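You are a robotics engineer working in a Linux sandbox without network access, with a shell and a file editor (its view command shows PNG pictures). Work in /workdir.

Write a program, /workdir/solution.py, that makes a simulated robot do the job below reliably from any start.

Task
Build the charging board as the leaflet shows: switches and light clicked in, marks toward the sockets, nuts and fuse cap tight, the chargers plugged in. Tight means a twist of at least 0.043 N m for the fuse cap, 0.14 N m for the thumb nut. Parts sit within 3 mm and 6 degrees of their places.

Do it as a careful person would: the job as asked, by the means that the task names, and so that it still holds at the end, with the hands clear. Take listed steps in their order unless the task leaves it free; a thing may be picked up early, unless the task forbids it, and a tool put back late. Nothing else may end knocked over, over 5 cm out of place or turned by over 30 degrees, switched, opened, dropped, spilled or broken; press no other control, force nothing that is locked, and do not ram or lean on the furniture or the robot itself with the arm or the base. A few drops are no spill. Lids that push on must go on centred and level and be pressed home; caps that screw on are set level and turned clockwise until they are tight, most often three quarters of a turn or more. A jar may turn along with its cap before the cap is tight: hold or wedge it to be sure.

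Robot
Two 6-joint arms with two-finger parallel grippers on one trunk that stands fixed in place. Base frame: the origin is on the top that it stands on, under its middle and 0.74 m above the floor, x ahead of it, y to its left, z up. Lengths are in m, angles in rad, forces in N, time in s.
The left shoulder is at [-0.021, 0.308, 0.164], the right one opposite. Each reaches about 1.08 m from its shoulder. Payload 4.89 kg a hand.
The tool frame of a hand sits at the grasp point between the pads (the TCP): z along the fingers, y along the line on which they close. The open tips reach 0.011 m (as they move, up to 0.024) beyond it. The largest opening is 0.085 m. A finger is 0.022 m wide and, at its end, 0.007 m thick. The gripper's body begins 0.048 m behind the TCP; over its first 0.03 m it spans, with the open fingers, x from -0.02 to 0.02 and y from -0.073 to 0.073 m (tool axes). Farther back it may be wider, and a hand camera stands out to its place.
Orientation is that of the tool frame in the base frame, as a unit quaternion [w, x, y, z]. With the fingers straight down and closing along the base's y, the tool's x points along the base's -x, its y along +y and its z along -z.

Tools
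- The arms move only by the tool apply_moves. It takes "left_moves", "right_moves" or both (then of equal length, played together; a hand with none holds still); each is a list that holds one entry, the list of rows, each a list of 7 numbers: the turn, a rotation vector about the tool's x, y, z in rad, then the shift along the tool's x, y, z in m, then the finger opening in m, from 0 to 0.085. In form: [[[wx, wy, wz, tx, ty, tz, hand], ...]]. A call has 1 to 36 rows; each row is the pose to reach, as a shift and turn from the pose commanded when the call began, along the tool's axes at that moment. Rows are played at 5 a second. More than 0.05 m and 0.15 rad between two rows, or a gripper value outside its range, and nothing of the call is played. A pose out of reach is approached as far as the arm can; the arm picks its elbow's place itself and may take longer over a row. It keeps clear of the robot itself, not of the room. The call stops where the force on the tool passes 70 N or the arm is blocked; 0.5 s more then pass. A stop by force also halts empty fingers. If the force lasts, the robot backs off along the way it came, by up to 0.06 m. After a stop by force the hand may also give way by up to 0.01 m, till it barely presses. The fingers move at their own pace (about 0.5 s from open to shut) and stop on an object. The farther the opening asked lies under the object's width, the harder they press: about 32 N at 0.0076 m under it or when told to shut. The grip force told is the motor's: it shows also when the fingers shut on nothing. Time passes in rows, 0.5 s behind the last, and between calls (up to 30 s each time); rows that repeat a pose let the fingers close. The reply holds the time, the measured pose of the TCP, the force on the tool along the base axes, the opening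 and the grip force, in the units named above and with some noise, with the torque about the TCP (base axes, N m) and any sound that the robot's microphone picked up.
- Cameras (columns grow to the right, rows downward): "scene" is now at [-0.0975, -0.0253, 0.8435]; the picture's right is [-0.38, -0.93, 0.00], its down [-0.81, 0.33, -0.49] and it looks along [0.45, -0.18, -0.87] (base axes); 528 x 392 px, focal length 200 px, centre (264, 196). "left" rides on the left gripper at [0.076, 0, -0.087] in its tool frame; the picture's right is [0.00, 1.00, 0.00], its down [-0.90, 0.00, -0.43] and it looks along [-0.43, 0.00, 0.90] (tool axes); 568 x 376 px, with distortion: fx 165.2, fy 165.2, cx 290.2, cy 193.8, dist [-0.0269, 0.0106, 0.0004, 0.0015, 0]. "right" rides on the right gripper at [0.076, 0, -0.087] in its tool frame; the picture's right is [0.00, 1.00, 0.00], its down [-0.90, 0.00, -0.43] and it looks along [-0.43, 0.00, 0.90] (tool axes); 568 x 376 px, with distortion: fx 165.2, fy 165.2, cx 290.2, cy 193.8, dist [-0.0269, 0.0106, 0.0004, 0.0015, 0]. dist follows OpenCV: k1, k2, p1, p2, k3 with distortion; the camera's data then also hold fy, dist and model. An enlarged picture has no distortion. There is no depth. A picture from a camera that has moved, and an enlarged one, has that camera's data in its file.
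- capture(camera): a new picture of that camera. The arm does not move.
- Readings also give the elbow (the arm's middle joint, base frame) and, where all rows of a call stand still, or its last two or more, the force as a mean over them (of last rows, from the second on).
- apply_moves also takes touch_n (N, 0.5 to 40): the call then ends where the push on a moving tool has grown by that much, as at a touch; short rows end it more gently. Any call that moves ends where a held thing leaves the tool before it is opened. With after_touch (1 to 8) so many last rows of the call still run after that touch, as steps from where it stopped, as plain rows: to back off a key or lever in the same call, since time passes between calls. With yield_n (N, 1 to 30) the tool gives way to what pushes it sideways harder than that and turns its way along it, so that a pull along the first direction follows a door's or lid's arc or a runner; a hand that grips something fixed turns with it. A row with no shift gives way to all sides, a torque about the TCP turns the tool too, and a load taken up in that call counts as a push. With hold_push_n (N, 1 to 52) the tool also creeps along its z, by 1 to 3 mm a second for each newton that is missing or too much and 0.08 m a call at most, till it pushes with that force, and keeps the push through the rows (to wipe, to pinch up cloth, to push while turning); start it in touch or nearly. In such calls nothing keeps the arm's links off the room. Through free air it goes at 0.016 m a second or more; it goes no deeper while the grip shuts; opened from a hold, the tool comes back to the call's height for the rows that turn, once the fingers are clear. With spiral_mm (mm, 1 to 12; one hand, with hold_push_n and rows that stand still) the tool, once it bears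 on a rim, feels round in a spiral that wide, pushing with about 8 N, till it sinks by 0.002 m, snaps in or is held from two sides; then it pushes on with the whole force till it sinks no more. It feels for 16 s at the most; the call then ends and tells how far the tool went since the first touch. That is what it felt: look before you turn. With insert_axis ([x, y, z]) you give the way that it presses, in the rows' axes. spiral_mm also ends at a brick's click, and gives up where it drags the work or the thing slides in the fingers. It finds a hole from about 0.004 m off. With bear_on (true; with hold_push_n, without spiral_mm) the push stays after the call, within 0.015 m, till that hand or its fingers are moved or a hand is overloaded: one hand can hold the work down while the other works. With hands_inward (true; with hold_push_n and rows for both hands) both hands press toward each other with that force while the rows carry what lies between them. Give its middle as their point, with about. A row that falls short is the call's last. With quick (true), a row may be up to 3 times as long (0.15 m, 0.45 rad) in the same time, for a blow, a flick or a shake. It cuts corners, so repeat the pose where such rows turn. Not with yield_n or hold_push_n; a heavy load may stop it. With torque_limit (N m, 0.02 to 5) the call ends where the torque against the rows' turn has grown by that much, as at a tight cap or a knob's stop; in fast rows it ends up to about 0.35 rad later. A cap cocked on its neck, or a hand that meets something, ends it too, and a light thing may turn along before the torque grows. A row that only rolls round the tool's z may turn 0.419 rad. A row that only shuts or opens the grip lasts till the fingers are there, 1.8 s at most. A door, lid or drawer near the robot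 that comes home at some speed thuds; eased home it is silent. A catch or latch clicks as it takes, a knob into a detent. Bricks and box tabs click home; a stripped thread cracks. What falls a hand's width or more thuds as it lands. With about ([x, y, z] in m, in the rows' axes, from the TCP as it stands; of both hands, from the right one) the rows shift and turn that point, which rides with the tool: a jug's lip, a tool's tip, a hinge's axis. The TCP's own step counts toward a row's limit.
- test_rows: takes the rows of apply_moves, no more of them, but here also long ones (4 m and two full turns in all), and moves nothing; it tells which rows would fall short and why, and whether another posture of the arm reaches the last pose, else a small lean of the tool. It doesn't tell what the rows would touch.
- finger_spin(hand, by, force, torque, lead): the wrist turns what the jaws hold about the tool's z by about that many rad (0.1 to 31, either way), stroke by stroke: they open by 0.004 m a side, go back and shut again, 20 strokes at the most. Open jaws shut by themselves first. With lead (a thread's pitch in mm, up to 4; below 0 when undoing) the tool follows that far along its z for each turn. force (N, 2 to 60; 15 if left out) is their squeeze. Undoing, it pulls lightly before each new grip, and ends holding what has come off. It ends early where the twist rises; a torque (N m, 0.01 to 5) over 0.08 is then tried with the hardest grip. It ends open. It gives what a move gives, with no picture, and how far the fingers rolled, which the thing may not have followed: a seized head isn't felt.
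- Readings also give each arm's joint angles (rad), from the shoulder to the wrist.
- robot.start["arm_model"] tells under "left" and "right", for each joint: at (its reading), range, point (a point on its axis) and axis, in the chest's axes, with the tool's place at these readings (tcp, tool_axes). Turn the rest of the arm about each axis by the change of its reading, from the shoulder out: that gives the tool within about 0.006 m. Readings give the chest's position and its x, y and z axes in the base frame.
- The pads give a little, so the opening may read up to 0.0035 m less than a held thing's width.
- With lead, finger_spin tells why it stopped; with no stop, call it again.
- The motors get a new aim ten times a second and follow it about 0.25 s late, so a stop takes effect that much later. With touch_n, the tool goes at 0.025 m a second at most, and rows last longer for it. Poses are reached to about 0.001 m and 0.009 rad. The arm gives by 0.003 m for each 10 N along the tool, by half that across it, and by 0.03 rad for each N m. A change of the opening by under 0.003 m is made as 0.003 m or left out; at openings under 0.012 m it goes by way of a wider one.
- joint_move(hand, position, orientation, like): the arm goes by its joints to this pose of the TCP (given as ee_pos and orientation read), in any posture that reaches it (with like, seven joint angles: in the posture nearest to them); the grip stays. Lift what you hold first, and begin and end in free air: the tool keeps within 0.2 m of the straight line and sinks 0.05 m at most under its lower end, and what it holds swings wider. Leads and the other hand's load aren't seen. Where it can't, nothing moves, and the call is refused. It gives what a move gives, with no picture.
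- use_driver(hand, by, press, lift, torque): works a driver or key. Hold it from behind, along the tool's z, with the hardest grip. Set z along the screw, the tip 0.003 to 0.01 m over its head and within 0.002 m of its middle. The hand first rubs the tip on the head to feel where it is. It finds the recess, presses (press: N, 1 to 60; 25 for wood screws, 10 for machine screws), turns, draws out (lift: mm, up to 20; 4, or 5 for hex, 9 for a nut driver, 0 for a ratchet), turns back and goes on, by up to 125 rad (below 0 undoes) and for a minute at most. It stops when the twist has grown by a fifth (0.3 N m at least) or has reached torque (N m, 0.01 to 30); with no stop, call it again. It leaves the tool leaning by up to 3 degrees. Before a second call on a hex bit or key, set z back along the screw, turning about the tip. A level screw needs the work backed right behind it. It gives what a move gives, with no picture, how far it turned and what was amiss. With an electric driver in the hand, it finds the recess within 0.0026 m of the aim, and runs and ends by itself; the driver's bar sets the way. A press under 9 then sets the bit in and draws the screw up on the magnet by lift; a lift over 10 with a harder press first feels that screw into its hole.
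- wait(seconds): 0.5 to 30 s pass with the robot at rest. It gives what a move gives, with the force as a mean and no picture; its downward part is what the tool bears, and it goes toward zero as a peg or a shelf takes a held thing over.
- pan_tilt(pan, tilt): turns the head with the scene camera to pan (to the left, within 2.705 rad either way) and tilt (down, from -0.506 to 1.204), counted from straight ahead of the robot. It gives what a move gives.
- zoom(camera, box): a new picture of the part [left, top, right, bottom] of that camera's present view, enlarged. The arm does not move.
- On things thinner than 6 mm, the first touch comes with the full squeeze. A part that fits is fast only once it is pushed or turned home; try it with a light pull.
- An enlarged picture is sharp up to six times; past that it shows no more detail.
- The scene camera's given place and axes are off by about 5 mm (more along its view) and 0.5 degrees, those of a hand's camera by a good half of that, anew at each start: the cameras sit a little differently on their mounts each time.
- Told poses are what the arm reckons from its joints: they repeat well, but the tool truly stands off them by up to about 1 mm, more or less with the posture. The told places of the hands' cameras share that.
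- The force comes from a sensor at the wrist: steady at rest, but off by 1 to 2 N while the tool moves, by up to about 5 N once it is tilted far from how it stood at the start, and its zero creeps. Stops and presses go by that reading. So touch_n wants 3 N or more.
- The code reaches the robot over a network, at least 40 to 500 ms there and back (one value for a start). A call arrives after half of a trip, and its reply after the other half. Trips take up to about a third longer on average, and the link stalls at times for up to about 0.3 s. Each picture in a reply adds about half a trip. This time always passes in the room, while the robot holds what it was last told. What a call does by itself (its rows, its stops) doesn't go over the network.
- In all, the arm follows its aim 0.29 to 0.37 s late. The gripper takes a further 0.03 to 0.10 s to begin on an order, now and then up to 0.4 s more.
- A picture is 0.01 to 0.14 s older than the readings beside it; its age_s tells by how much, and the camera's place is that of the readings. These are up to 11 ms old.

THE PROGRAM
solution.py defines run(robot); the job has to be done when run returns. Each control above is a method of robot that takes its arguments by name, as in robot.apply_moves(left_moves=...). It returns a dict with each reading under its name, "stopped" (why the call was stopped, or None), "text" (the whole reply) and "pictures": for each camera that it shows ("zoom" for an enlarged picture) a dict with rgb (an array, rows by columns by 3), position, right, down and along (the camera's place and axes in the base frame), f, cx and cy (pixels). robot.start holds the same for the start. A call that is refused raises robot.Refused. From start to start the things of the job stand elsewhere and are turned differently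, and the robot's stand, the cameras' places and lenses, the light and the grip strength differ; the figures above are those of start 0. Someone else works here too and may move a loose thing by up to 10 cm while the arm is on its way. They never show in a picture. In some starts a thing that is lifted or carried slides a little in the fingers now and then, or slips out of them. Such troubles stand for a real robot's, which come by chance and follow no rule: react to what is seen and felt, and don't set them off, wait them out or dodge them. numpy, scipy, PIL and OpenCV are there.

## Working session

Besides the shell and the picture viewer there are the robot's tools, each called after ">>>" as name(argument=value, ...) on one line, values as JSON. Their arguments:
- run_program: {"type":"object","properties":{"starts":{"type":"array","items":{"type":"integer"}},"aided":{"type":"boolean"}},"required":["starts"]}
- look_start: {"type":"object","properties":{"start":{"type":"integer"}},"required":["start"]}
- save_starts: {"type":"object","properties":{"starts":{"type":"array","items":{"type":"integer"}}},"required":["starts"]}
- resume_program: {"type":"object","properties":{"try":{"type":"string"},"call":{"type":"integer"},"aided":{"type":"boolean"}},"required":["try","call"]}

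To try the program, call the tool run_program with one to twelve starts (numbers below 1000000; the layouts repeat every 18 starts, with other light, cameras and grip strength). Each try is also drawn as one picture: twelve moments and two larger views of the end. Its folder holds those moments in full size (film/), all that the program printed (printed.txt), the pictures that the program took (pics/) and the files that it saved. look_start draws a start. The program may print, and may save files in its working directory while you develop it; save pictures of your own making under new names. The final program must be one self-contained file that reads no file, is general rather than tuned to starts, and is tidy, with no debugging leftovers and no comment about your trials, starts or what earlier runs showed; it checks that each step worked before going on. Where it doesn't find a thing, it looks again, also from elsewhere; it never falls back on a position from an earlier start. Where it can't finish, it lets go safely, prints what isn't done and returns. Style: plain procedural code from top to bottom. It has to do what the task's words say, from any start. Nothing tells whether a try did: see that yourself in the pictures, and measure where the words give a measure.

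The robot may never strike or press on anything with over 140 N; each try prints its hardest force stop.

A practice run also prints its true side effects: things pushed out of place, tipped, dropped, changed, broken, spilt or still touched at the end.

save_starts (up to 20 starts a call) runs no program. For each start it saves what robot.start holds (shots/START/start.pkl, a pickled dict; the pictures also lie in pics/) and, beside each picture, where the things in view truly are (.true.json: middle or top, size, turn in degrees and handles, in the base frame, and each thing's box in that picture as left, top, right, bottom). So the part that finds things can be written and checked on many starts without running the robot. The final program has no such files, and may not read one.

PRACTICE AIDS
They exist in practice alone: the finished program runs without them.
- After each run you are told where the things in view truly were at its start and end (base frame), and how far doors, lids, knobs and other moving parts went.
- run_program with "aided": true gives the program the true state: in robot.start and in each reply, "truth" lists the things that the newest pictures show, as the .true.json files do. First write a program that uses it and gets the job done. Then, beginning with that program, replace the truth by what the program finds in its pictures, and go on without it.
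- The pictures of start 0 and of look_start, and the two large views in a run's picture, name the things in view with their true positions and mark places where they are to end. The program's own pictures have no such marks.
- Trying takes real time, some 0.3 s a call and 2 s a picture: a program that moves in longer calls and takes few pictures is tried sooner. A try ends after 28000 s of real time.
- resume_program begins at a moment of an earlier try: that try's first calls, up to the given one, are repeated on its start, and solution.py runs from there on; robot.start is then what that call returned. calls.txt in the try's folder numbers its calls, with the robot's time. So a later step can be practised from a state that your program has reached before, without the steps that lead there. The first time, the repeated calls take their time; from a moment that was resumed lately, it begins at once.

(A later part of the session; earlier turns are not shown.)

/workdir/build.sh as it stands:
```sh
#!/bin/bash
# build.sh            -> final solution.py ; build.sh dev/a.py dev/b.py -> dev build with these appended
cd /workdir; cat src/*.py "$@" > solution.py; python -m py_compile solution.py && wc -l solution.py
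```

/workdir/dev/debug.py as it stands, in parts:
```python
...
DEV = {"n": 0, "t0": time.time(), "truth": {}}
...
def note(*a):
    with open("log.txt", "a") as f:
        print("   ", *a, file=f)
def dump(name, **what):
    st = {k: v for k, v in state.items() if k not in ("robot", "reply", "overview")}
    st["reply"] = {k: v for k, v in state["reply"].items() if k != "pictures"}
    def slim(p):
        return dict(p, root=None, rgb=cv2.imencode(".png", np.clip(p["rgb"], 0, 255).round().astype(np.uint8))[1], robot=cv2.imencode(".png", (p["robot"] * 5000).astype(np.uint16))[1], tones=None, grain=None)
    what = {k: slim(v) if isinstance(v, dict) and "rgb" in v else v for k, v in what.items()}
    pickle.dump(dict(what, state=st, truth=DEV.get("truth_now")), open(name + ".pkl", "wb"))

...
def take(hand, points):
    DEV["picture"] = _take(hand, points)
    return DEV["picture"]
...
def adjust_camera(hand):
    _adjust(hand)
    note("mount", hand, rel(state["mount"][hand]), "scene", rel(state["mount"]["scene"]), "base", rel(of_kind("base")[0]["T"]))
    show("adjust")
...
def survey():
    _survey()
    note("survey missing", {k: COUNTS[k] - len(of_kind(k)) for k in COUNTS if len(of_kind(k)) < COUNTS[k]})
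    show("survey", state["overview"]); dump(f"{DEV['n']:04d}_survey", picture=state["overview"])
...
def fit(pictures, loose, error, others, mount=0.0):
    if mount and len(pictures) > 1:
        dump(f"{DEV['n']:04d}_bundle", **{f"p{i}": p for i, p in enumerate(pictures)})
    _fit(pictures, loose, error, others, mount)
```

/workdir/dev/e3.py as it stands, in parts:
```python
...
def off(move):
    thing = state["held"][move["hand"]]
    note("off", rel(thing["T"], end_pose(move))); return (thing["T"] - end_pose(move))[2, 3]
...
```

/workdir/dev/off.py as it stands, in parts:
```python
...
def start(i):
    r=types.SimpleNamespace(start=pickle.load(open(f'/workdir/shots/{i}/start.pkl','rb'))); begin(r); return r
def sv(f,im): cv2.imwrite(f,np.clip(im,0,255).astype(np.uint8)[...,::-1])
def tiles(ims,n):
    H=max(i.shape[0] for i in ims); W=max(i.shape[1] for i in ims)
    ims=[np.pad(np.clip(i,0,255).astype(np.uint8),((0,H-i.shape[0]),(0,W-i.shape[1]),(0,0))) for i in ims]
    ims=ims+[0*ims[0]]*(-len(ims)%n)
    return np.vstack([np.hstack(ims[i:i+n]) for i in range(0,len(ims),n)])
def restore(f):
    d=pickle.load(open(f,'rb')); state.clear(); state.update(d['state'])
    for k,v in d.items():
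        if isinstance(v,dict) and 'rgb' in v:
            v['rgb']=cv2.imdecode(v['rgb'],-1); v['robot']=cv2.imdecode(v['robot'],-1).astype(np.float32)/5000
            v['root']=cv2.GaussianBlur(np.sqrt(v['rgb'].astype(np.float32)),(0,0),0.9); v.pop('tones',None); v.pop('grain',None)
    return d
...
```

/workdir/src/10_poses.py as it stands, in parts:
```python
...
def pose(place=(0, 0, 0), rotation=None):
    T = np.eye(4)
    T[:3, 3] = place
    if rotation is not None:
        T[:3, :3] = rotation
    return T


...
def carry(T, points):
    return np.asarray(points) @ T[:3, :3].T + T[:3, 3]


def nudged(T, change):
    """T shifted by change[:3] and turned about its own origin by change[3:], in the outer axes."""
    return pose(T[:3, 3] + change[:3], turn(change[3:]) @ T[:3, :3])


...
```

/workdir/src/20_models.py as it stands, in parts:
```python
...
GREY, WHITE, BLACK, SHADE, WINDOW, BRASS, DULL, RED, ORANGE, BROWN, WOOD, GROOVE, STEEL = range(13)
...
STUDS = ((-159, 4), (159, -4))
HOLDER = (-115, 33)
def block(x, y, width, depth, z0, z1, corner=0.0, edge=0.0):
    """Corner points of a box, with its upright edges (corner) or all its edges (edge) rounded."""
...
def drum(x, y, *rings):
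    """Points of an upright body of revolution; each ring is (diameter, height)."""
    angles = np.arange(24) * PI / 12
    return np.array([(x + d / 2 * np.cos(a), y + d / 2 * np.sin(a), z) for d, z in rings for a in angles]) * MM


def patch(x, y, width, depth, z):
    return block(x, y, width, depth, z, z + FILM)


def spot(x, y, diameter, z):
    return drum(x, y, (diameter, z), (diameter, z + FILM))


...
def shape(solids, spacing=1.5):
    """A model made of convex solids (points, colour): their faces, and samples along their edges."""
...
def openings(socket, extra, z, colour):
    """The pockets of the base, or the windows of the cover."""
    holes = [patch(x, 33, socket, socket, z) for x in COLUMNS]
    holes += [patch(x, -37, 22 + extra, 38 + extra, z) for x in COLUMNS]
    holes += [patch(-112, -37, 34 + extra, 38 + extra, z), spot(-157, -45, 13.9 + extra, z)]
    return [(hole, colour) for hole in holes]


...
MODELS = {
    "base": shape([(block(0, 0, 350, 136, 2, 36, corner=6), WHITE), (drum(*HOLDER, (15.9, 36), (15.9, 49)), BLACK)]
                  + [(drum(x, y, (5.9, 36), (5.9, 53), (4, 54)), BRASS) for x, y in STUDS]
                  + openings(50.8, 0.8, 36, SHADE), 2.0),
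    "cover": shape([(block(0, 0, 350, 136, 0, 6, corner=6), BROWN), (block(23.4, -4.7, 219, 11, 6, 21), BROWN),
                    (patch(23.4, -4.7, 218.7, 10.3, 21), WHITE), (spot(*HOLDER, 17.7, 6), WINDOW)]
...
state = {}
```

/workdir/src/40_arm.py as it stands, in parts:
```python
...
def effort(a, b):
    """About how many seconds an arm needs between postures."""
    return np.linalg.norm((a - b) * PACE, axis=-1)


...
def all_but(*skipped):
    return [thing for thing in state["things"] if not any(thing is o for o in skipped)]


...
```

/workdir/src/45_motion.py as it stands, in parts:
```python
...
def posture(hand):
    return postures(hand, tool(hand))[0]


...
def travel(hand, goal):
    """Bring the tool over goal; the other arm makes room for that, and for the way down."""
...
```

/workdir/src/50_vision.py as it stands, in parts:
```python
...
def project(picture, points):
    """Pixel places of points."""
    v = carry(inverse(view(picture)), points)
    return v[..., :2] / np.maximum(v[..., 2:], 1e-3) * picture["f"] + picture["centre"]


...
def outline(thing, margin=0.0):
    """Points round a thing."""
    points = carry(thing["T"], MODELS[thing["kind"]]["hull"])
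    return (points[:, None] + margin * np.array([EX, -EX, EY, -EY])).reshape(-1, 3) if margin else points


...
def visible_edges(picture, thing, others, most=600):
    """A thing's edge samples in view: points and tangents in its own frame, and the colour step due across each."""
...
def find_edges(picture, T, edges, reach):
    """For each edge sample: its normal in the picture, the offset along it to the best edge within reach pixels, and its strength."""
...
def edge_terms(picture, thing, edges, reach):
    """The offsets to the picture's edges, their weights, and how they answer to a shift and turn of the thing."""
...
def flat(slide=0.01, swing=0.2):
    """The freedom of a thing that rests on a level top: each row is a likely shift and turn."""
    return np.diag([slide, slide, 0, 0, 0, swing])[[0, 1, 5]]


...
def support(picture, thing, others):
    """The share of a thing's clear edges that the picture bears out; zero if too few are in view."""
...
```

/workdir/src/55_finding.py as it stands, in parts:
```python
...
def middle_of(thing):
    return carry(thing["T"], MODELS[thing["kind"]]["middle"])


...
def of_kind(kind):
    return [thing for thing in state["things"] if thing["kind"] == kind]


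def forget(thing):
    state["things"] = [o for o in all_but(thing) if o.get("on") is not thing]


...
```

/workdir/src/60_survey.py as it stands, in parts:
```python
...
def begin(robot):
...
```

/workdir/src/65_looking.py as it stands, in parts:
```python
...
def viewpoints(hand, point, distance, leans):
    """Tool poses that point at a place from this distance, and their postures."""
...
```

View /workdir/tmp/a.png

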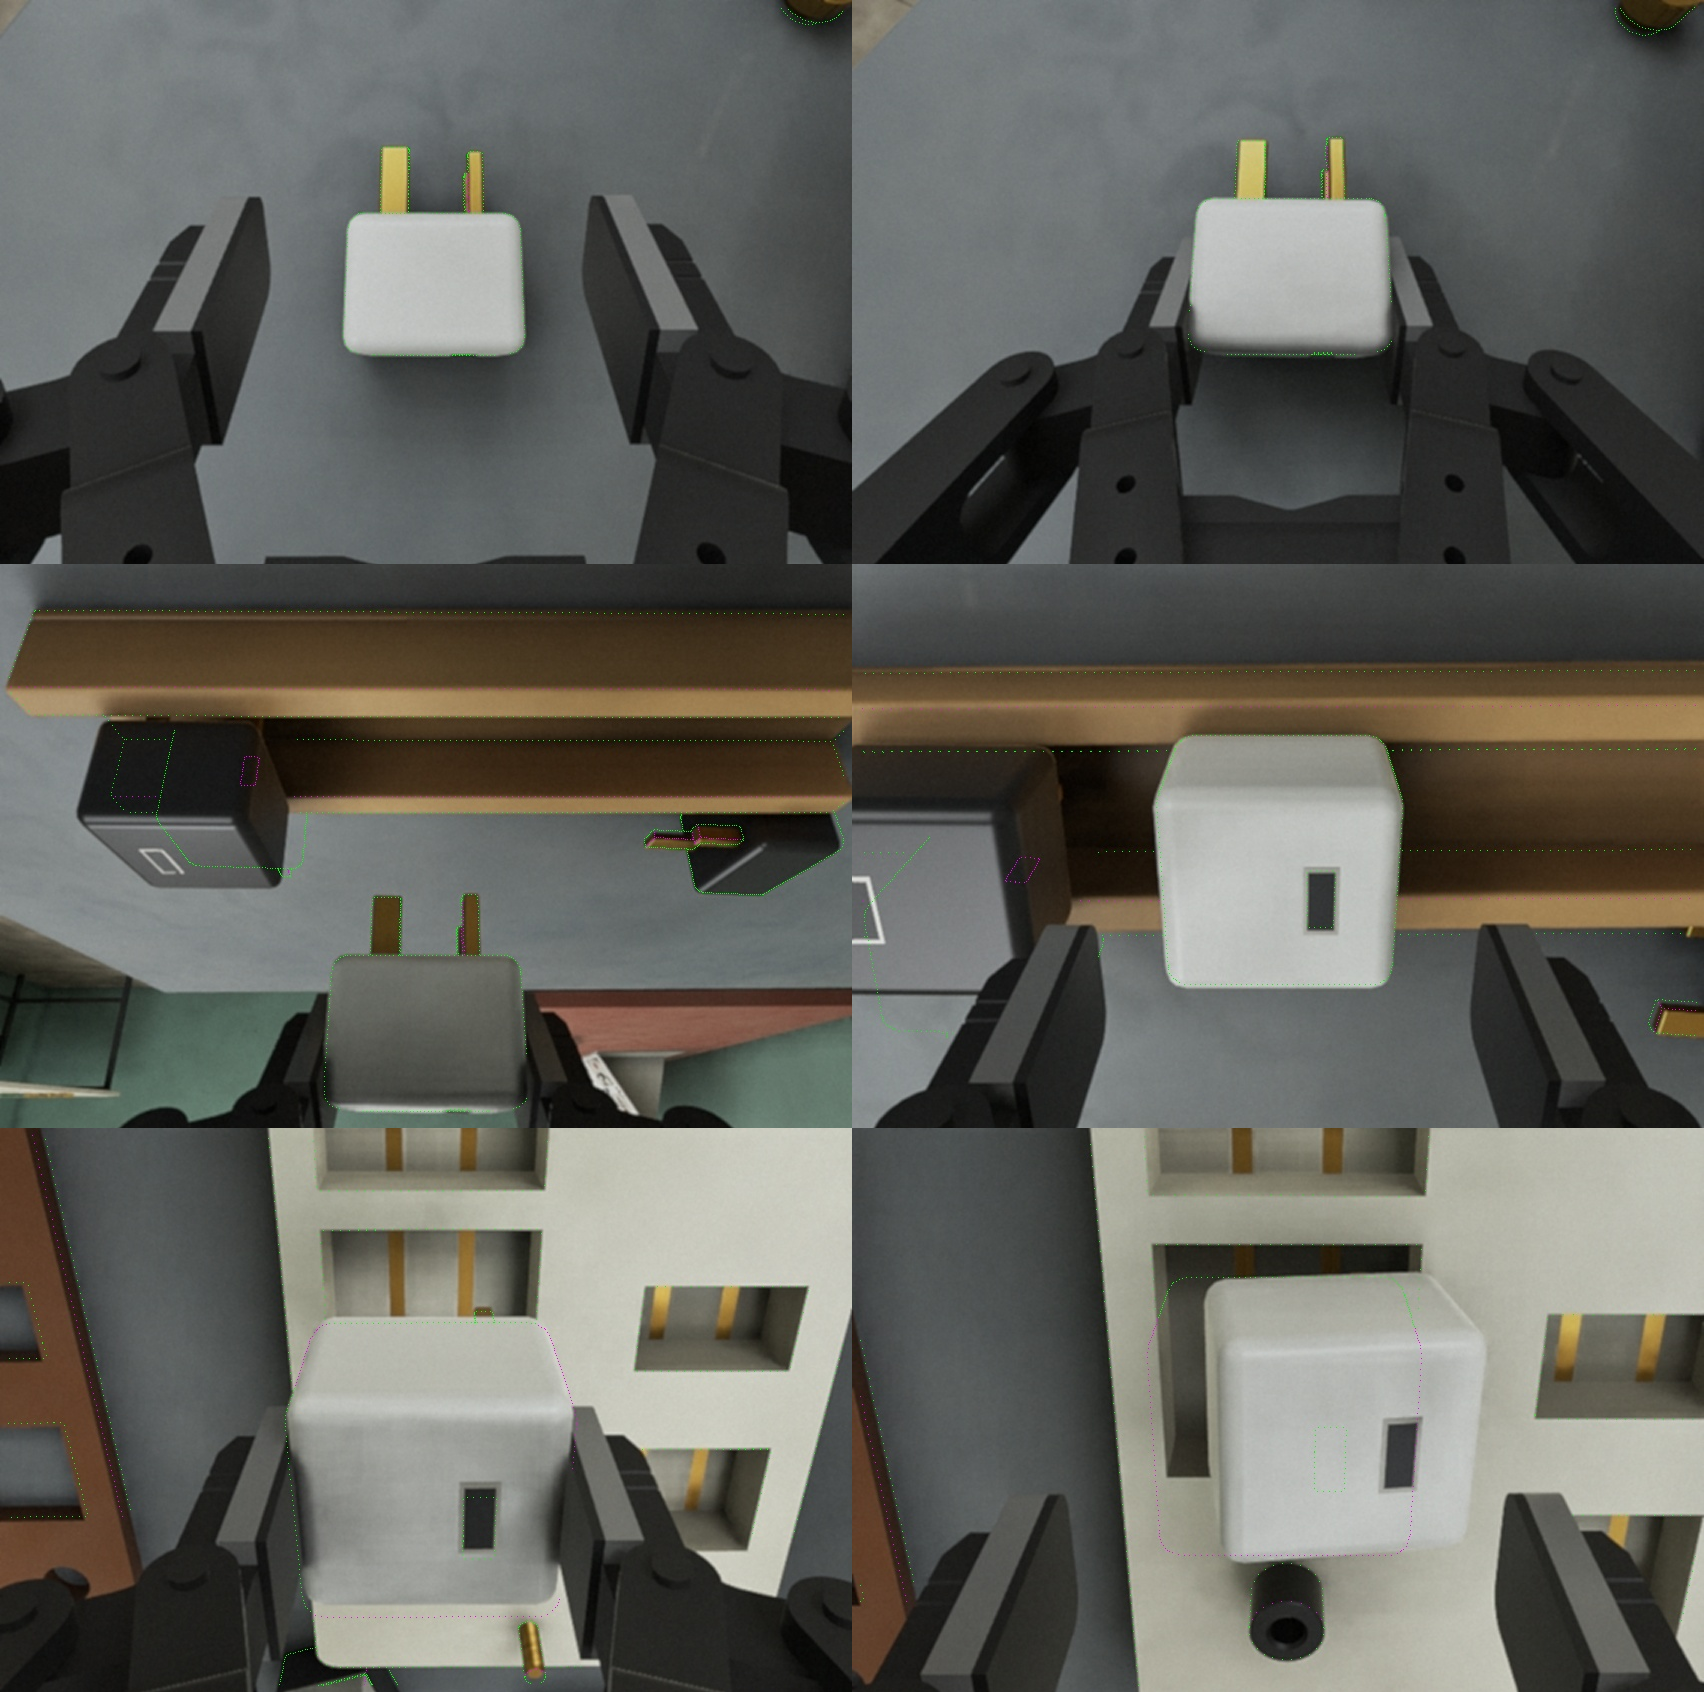

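View /workdir/tmp/b.png

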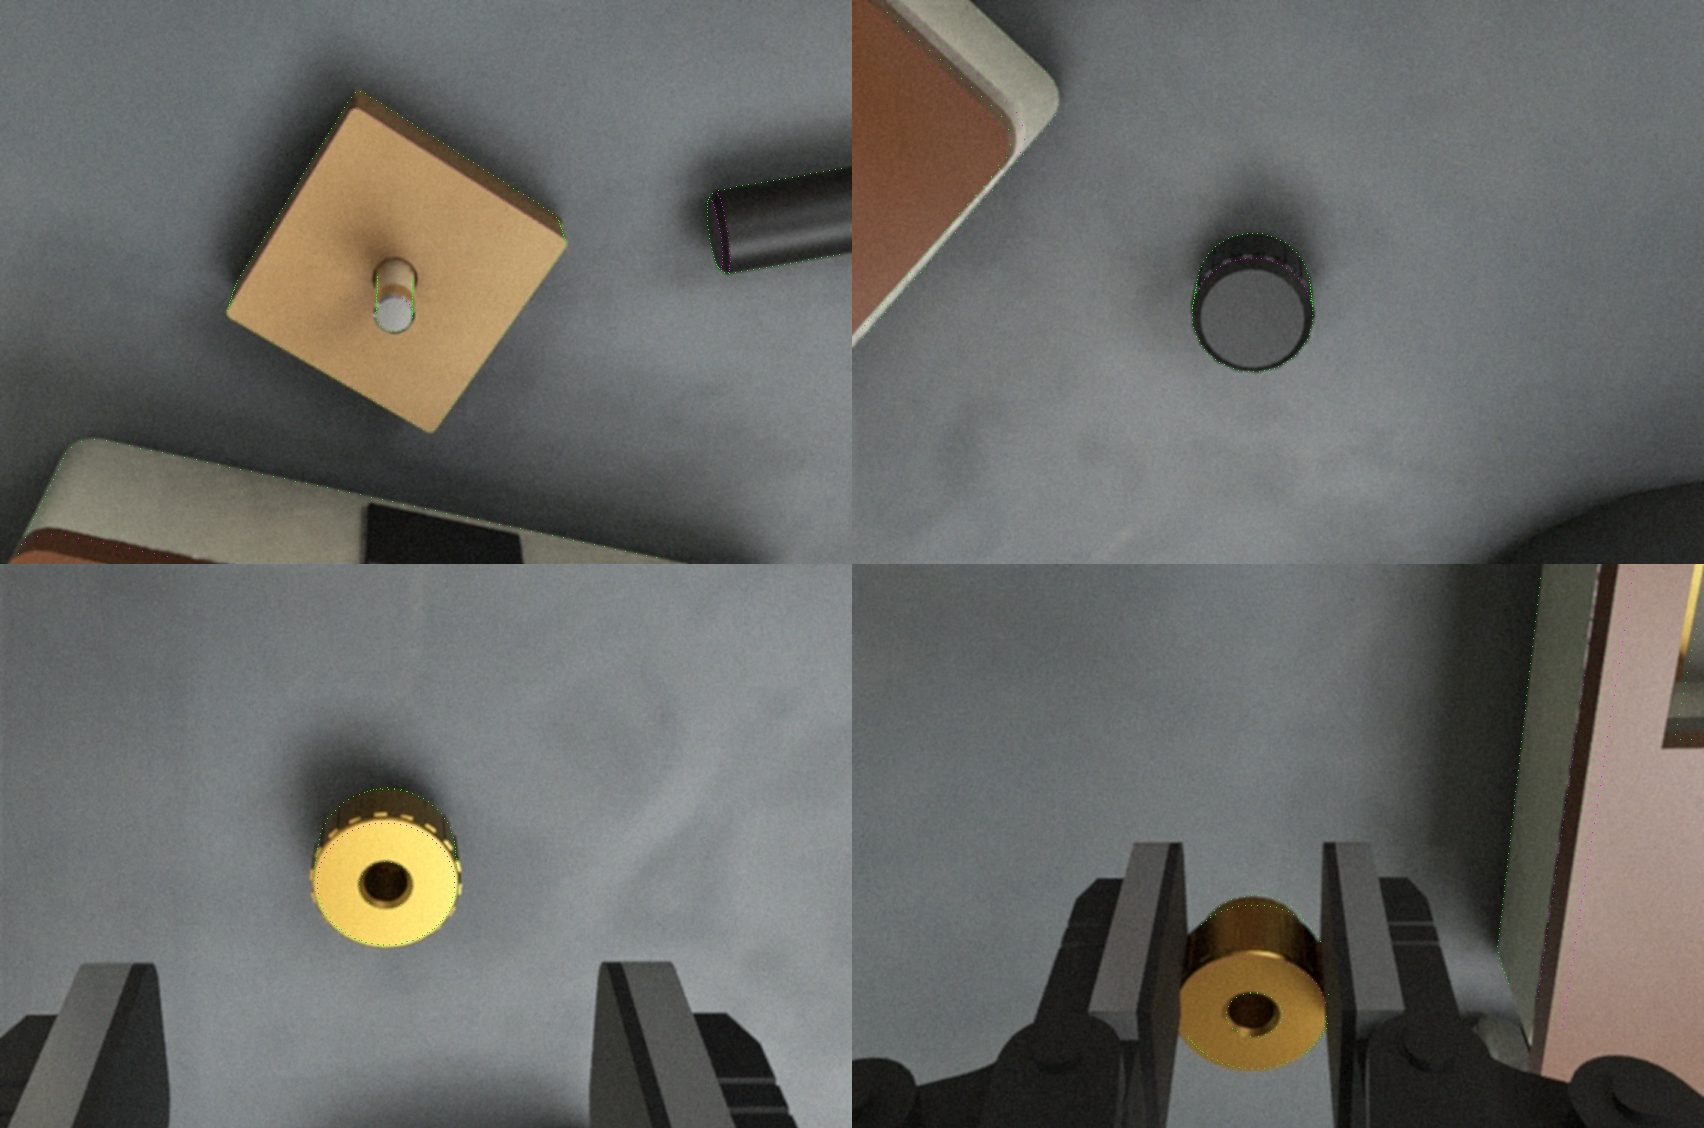

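```bash
cd /workdir; cat > tmp/t11.py <<'EOF'
exec(open('/workdir/dev/off.py').read())
ims=[]
for f,kind in [('015_start9/0052_inspect','thumb nut'),('015_start9/0056_sight','thumb nut'),('015_start9/0059_sight','thumb nut'),('015_start9/0085_inspect','fuse cap'),('015_start5/0054_inspect','white charger'),('015_start5/0063_sight','white charger')]:
    d=restore('runs/'+f+'.pkl'); p=d['picture']
    t=min(of_kind(kind),key=lambda t:np.linalg.norm(project(p,middle_of(t))-(284,188)))
    px=project(p,outline(t)); c=(px.max(0)+px.min(0))/2; r=int(np.ptp(px,axis=0).max()/2*1.25)
    k=560/(2*r); im=cv2.warpAffine(p['rgb'],np.array([[k,0,280-k*c[0]],[0,k,280-k*c[1]]]),(560,560),flags=cv2.INTER_CUBIC)
    im=(255*(im/255.)**0.7).astype(np.uint8)
    for u,v in (project(p,carry(t['T'],visible_edges(p,t,state['things'])[0]))-c)*k+280: cv2.circle(im,(int(round(u)),int(round(v))),1,(0,255,0),-1)
    ims.append(im)
sv('tmp/a.png',tiles(ims,3))
EOF
python tmp/t11.py
```

```text
(no output)
```

View /workdir/tmp/a.png

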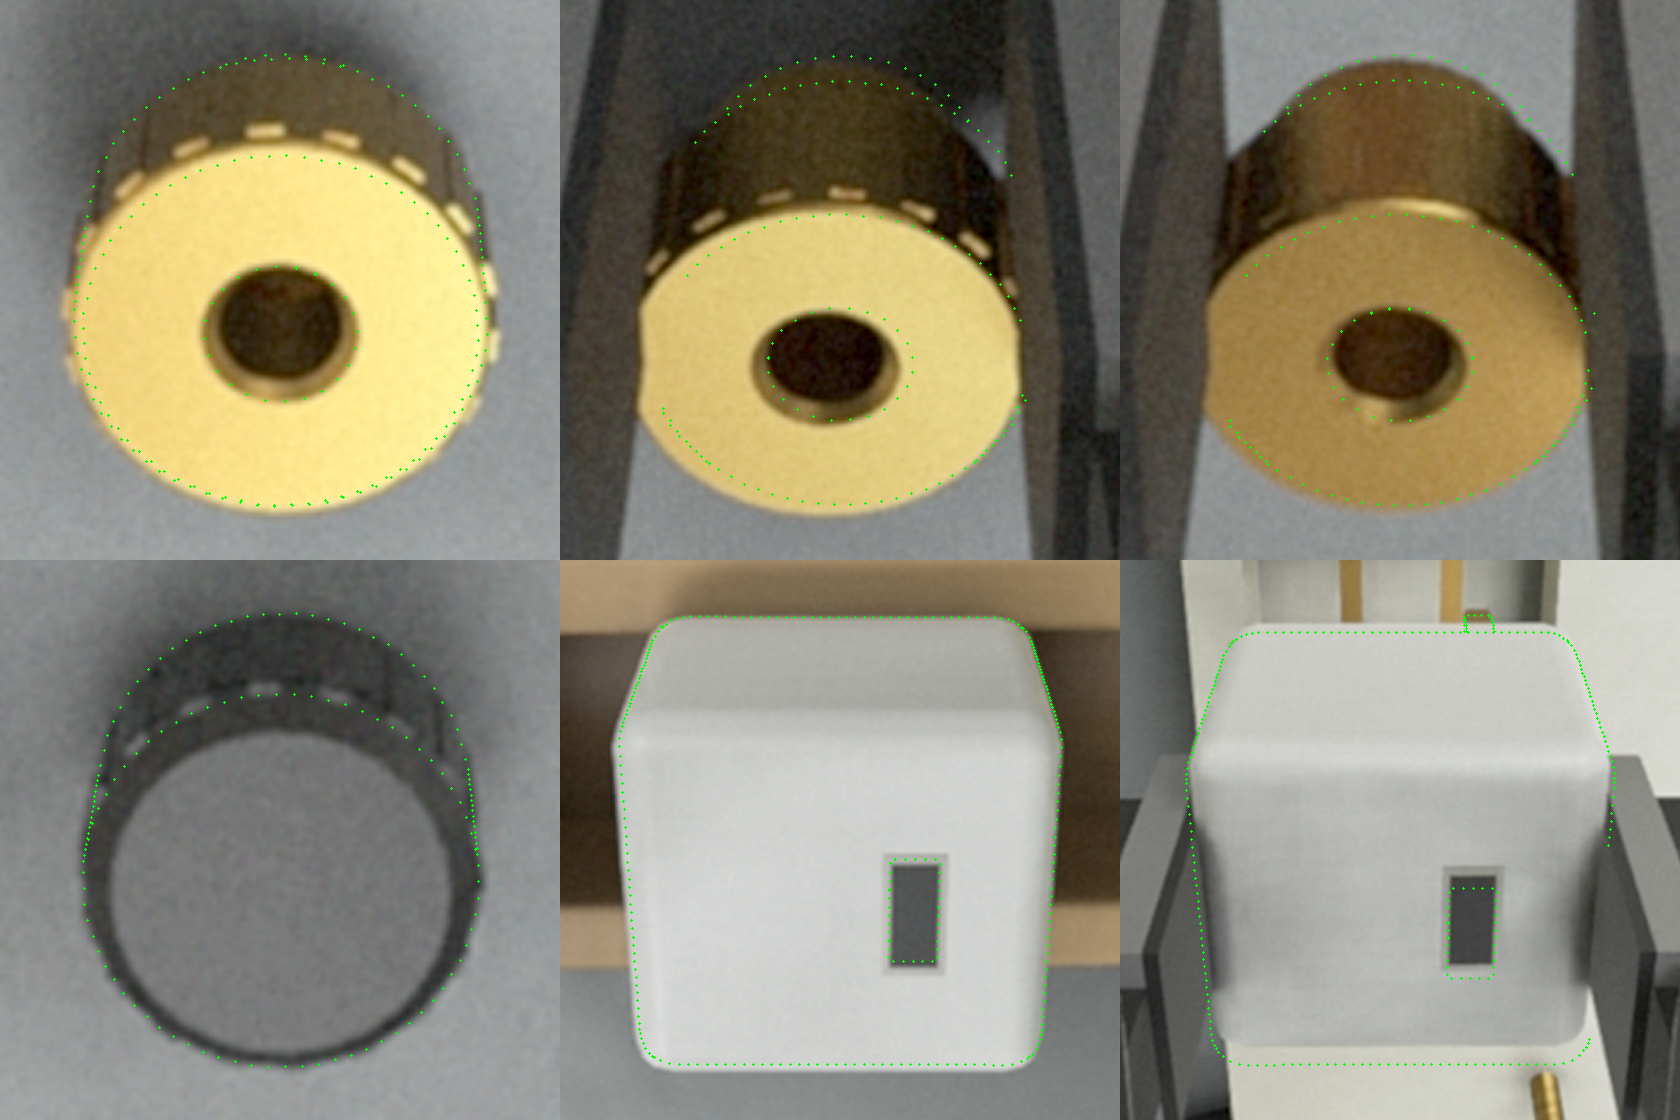

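```bash
cd /workdir; cat > dev/e5.py <<'EOF'
def run(robot):
    begin(robot); survey()
    hand = "right"
    adjust_camera(hand)
    rack = of_kind("rack")[0]
    todo = [(max(of_kind("thumb nut"), key=lambda t: t["T"][0, 3]), 0.0), (of_kind("fuse cap")[0], 0.0), (of_kind("stand")[0], 0.01),
            (rack, 0.03), (of_kind("cover")[0], 0.0)]
    for thing, margin in todo:
        taken = []
        for lean in (0.0, 0.6, 0.6, 0.9, 0.9):
            tools, stances = viewpoints(hand, middle_of(thing), 0.11 if lean < 0.8 else 0.17, (lean, lean + 0.1))
            if not len(tools): continue
            eyes = (tools @ state["eye"][hand])[:, :3, 3]
            novelty = [min([np.linalg.norm(e - b) for b in taken] + [0.3]) for e in eyes]
            k = np.argmin(effort(stances, posture(hand)) - 25 * np.array(novelty))
            taken.append(eyes[k])
            try:
                travel(hand, tools[k])
            except RuntimeError as e:
                note(e); continue
            p = take(hand, outline(thing, 0.015 + margin))
            dump(f"{DEV['n']:04d}_{thing['kind'].replace(' ', '')}", picture=p)
EOF
./build.sh dev/debug.py dev/e5.py
```

```text
1752 solution.py
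```

>>> run_program(starts=[5], aided=true)

```text
start 5: the program ran to its end; ended at 141 s after 100 calls; force stops 0; side effects: none; picture: runs/016_start5/film.png
truly, at the start (base frame, m): charging board base middle [0.365, -0.344, 0.026], turned -45.0 degrees; socket module middle [0.349, 0.006, 0.015], turned -136.0 degrees; socket module middle [0.122, -0.135, 0.015], turned 121.0 degrees; socket module middle [0.092, -0.255, 0.015], turned 175.0 degrees; socket module middle [0.204, -0.427, 0.015], turned -24.0 degrees; board cover middle [0.5, -0.19, 0.011], turned -44.0 degrees; fuse middle [0.528, -0.494, 0.017], turned -39.0 degrees; small switch middle [0.304, -0.054, 0.011], turned 57.0 degrees; small switch middle [0.167, -0.184, 0.011], turned 160.0 degrees; small switch middle [0.197, 0.084, 0.011], turned -13.0 degrees; small switch middle [0.108, -0.033, 0.011], turned 44.0 degrees; main switch middle [0.254, -0.139, 0.017], turned 64.0 degrees; pilot light middle [0.619, -0.366, 0.007], turned -169.0 degrees; thumb nut middle [0.71, -0.387, 0.009], turned 175.0 degrees; thumb nut middle [0.307, -0.449, 0.009], turned -153.0 degrees; fuse cap middle [0.595, -0.476, 0.01], turned 164.0 degrees
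truly, at the end (base frame, m): charging board base middle [0.365, -0.344, 0.026], turned -45.0 degrees; socket module middle [0.349, 0.006, 0.015], turned -136.0 degrees; socket module middle [0.122, -0.135, 0.015], turned 121.0 degrees; socket module middle [0.092, -0.255, 0.015], turned 175.0 degrees; socket module middle [0.204, -0.427, 0.015], turned -24.0 degrees; board cover middle [0.5, -0.19, 0.011], turned -44.0 degrees; fuse middle [0.528, -0.494, 0.017], turned -39.0 degrees; small switch middle [0.167, -0.184, 0.011], turned 160.0 degrees; small switch middle [0.197, 0.084, 0.011], turned -13.0 degrees; small switch middle [0.108, -0.033, 0.011], turned 44.0 degrees; pilot light middle [0.619, -0.366, 0.007], turned -169.0 degrees; thumb nut middle [0.71, -0.387, 0.009], turned 175.0 degrees; thumb nut middle [0.307, -0.449, 0.009], turned -153.0 degrees; fuse cap middle [0.595, -0.476, 0.01], turned 164.0 degrees; phone charger middle [0.795, -0.383, 0.021], turned 158.0 degrees; phone charger middle [0.725, -0.604, 0.021], turned 24.0 degrees
```

```bash
cd /workdir; ls runs/016_start5/*.pkl; cat > tmp/t12.py <<'EOF'
exec(open('/workdir/dev/off.py').read())
ims=[]
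for name in ('thumbnut','fusecap','stand','rack'):
    for f in sorted(glob.glob(f'runs/016_start5/*_{name}.pkl'))[:4]:
        ims.append(cv2.resize(restore(f)['picture']['rgb'],None,fx=0.75,fy=0.75,interpolation=cv2.INTER_AREA))
sv('tmp/a.png',tiles(ims,4))
EOF
python tmp/t12.py
```

```text
runs/016_start5/0013_survey.pkl
runs/016_start5/0025_bundle.pkl
runs/016_start5/0028_thumbnut.pkl
runs/016_start5/0031_thumbnut.pkl
runs/016_start5/0034_thumbnut.pkl
runs/016_start5/0037_thumbnut.pkl
runs/016_start5/0040_thumbnut.pkl
runs/016_start5/0043_fusecap.pkl
runs/016_start5/0046_fusecap.pkl
runs/016_start5/0049_fusecap.pkl
runs/016_start5/0052_fusecap.pkl
runs/016_start5/0055_fusecap.pkl
runs/016_start5/0058_stand.pkl
runs/016_start5/0061_stand.pkl
runs/016_start5/0064_stand.pkl
runs/016_start5/0067_stand.pkl
runs/016_start5/0070_stand.pkl
runs/016_start5/0073_rack.pkl
runs/016_start5/0076_rack.pkl
runs/016_start5/0079_rack.pkl
runs/016_start5/0082_rack.pkl
runs/016_start5/0085_rack.pkl
runs/016_start5/0088_cover.pkl
runs/016_start5/0091_cover.pkl
runs/016_start5/0094_cover.pkl
runs/016_start5/0097_cover.pkl
runs/016_start5/0100_cover.pkl
```

View /workdir/tmp/a.png

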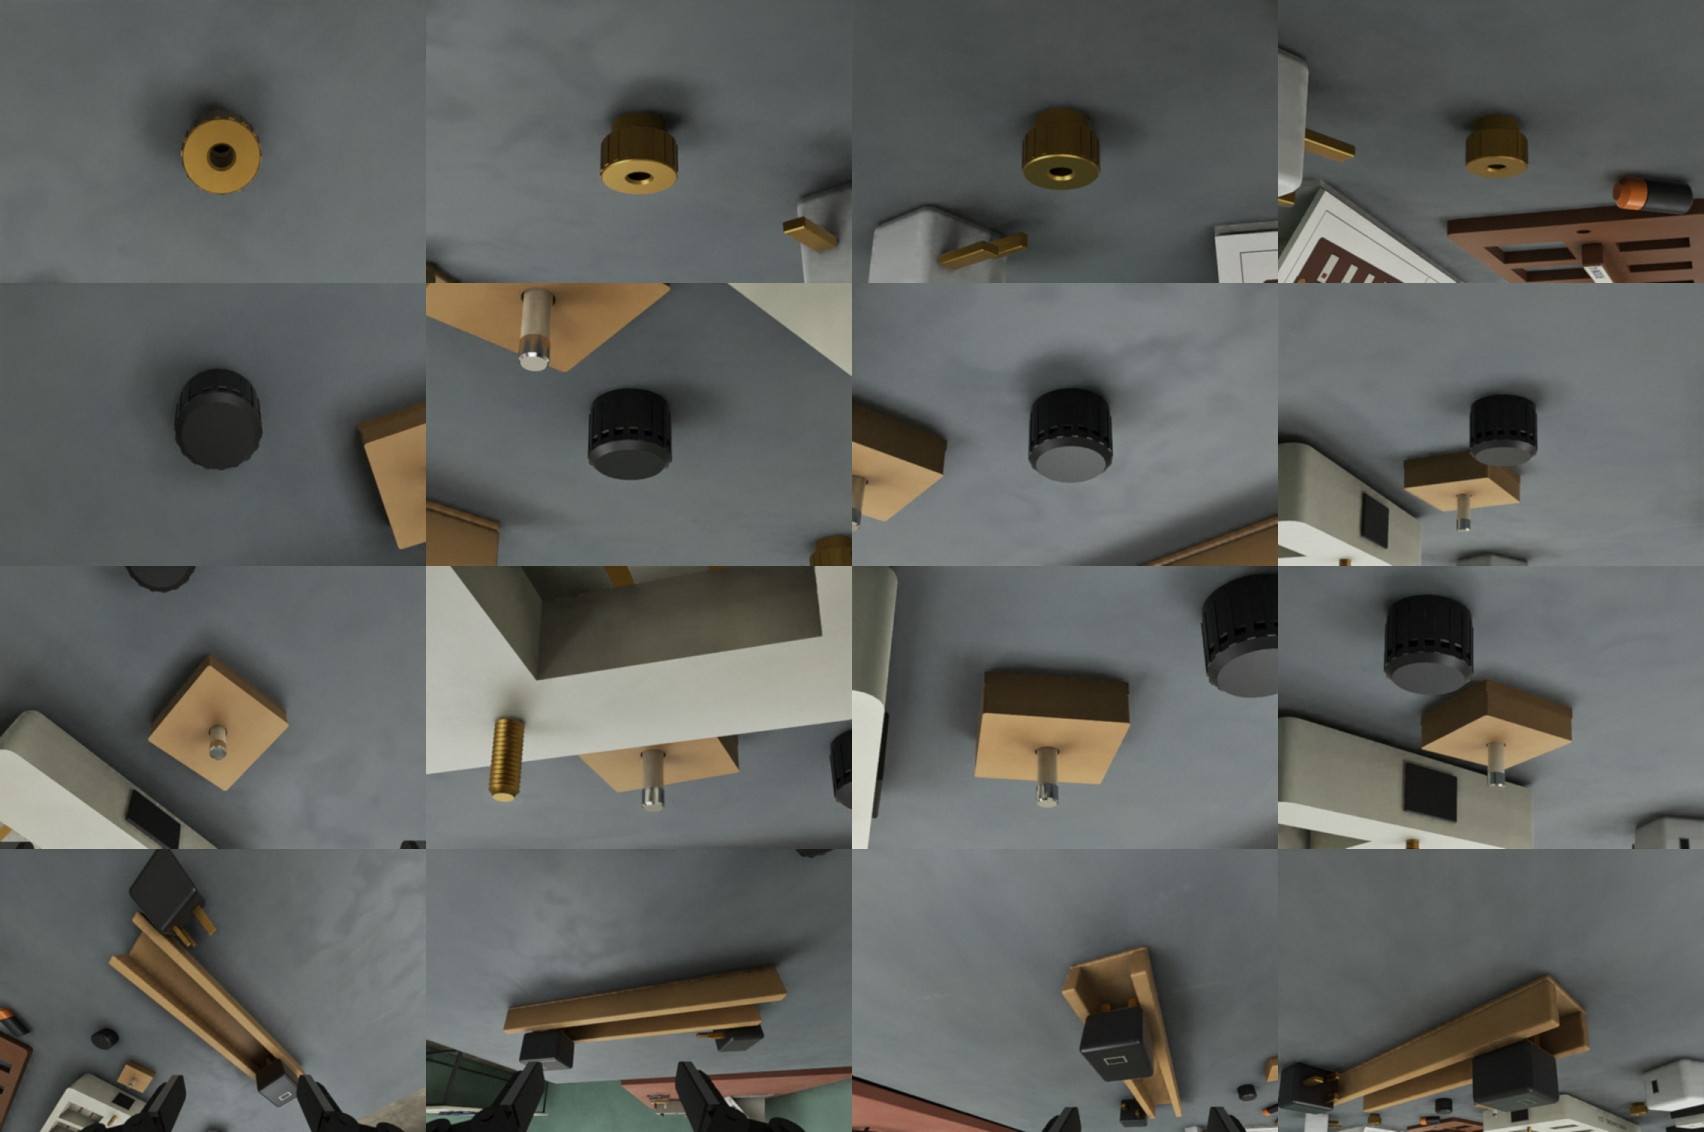

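```bash
cd /workdir; cat > tmp/t13.py <<'EOF'
exec(open('/workdir/dev/off.py').read())
def measure(name,kind,build,q0,extra=None,show=None,start=None):
    fs=sorted(glob.glob(f'runs/016_start5/*_{name}.pkl')); ps=[restore(f)['picture'] for f in fs]
    t=min(of_kind(kind),key=lambda t:np.linalg.norm(project(ps[0],middle_of(t))-(284,188)))
    if start: start(t,ps)
    q=dict(q0); MODELS[kind]=build(**q)
    others=[o for o in all_but(t) if o['kind']!='black charger']
    for e in (0.006,0.003): fit(ps,[(t,flat())],e,others)
    names=list(q)
    for it in range(5):
        MODELS[kind]=build(**q); rows=[];rhs=[]
        base=[]
        for p in ps:
            e=visible_edges(p,t,others,3000); n,o,s=find_edges(p,t['T'],e,5 if it<2 else 3)
            off,w,J,_=edge_terms(p,t,e,5 if it<2 else 3)
            base.append((project(p,carry(t['T'],e[0])),n,off,w,J))
        cols=[[] for _ in ps]
        for k in names:
            MODELS[kind]=build(**dict(q,**{k:q[k]+0.03}))
            for i,p in enumerate(ps):
                px=project(p,carry(t['T'],visible_edges(p,t,others,3000)[0])); P,n=base[i][:2]
                j=np.linalg.norm(P[:,None]-px,axis=2).argmin(1); d=np.sum((px[j]-P)*n,axis=1)/0.03
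                cols[i].append(np.where(np.linalg.norm(px[j]-P,axis=1)<0.5,d,0))
        N=len(names)+3+3*len(ps); A=np.diag([1/4]*len(names)+[1/100,1/100,1/100]+[1/0.2**2]*3*len(ps)); b=np.zeros(N)
        for i,(P,n,off,w,J) in enumerate(base):
            M=np.zeros((len(off),N)); M[:,:len(names)]=np.array(cols[i]).T; M[:,len(names):len(names)+3]=J[:,[0,1,5]]*(1e-3,1e-3,1e-2)
            M[:,len(names)+3+3*i:][:,:3]=J[:,:3]*1e-3
            A+=M.T@(M*w[:,None]); b+=M.T@(w*off)
        x=np.linalg.solve(A,b)
        for k,v in zip(names,x): q[k]+=v
        c=x[len(names):]; t['T']=nudged(t['T'],np.array([c[0]*1e-3,c[1]*1e-3,0,0,0,c[2]*1e-2]))
    MODELS[kind]=build(**q); sd=np.sqrt(np.diag(np.linalg.inv(A)))
    print(kind,{k:'%.2f±%.2f'%(q[k],s) for k,s in zip(names,sd)},[round(float(support(p,t,others)),2) for p in ps],'wobble',np.abs(c[3:]).max().round(2))
    ims=[]
    for p in ps[:4]:
        px=project(p,outline(t)); c=(px.max(0)+px.min(0))/2; r=int(np.ptp(px,axis=0).max()/2*1.15)
        k=420/(2*r); im=cv2.warpAffine(p['rgb'],np.array([[k,0,210-k*c[0]],[0,k,210-k*c[1]]]),(420,420),flags=cv2.INTER_CUBIC)
        im=(255*(im/255.)**0.7).astype(np.uint8)
        for u,v in (project(p,carry(t['T'],visible_edges(p,t,others)[0]))-c)*k+210: cv2.circle(im,(int(round(u)),int(round(v))),0,(0,255,0),-1)
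        ims.append(im)
    return ims
def upright(t,ps): t['T']=pose((*middle_of(t)[:2],0))
ims=measure('thumbnut','thumb nut',lambda b,h,D,H,T,o: shape([(drum(0,0,(b,0),(b,h)),DULL),(drum(0,0,(D,h),(D,H-0.5),(T,H)),DULL),(spot(0,0,T-0.01,H),BRASS),(spot(0,0,o,H+0.02),DULL)],1.0),dict(b=17,h=5.8,D=22,H=17,T=21.4,o=8),start=upright)
ims+=measure('fusecap','fuse cap',lambda D,h,T,H: shape([(drum(0,0,(D,0),(D,h),(T,H)),BLACK)],1.0),dict(D=23.6,h=17,T=20,H=19),start=upright)
ims+=measure('stand','stand',lambda W,H,d,F: shape([(block(0,0,W,W,0,H,corner=1.2),WOOD),(drum(0,0,(d,H),(d,F)),STEEL)],1.0),dict(W=40,H=12.5,d=5.5,F=29),start=lambda t,ps:forget(of_kind('fuse')[0]))
ims+=measure('rack','rack',lambda L,W,g,H,F: shape([(block(0,s*(W+g)/4,L,(W-g)/2,0,H,edge=0.8),WOOD) for s in (-1,1)]+[(block(0,0,L,g,0,F),GROOVE)],2.0),dict(L=260,W=56,g=36,H=29.5,F=4))
sv('tmp/a.png',tiles(ims,4))
def cover(L,W,H,bx,bl,by,bw,B,s,e):
    return shape([(block(0, 0, L, W, 0, H, corner=6), BROWN), (block(bx, by, bl, bw+0.7, H, B), BROWN),(patch(bx, by, bl-0.3, bw, B), WHITE), (spot(*HOLDER, 17.7, H), WINDOW)]+ [(spot(x, y, 7.6, H), BLACK) for x, y in STUDS] + openings(s, e, H, WINDOW), 2.0)
measure('cover','cover',cover,dict(L=350,W=136,H=6,bx=23.4,bl=219,by=-4.7,bw=10.3,B=21,s=45.7,e=1.8))
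EOF
python tmp/t13.py
```

```text
thumb nut {'b': '16.25±0.27', 'h': '6.54±0.14', 'D': '22.05±0.15', 'H': '16.89±0.09', 'T': '21.88±0.10', 'o': '7.37±0.19'} [0.55, 0.93, 0.91, 0.7, 0.67] wobble 0.13
fuse cap {'D': '23.99±0.10', 'h': '16.65±0.11', 'T': '20.12±0.15', 'H': '18.74±0.09'} [0.59, 0.71, 0.98, 0.8, 0.8] wobble 0.09
stand {'W': '40.11±0.07', 'H': '12.72±0.09', 'd': '5.48±0.12', 'F': '29.04±0.12'} [0.9, 0.7, 0.91, 0.66, 0.81] wobble 0.12
rack {'L': '259.68±0.56', 'W': '56.09±0.16', 'g': '35.80±0.17', 'H': '29.82±0.14', 'F': '4.70±0.47'} [0.62, 0.3, 0.53, 0.34, 0.41] wobble 0.18
cover {'L': '349.51±0.21', 'W': '135.96±0.14', 'H': '7.71±0.09', 'bx': '23.46±0.20', 'bl': '220.90±0.41', 'by': '-4.49±0.07', 'bw': '11.32±0.10', 'B': '20.99±0.12', 's': '45.11±0.14', 'e': '1.05±0.12'} [0.78, 0.98, 0.92, 0.87, 0.95] wobble 0.26
```

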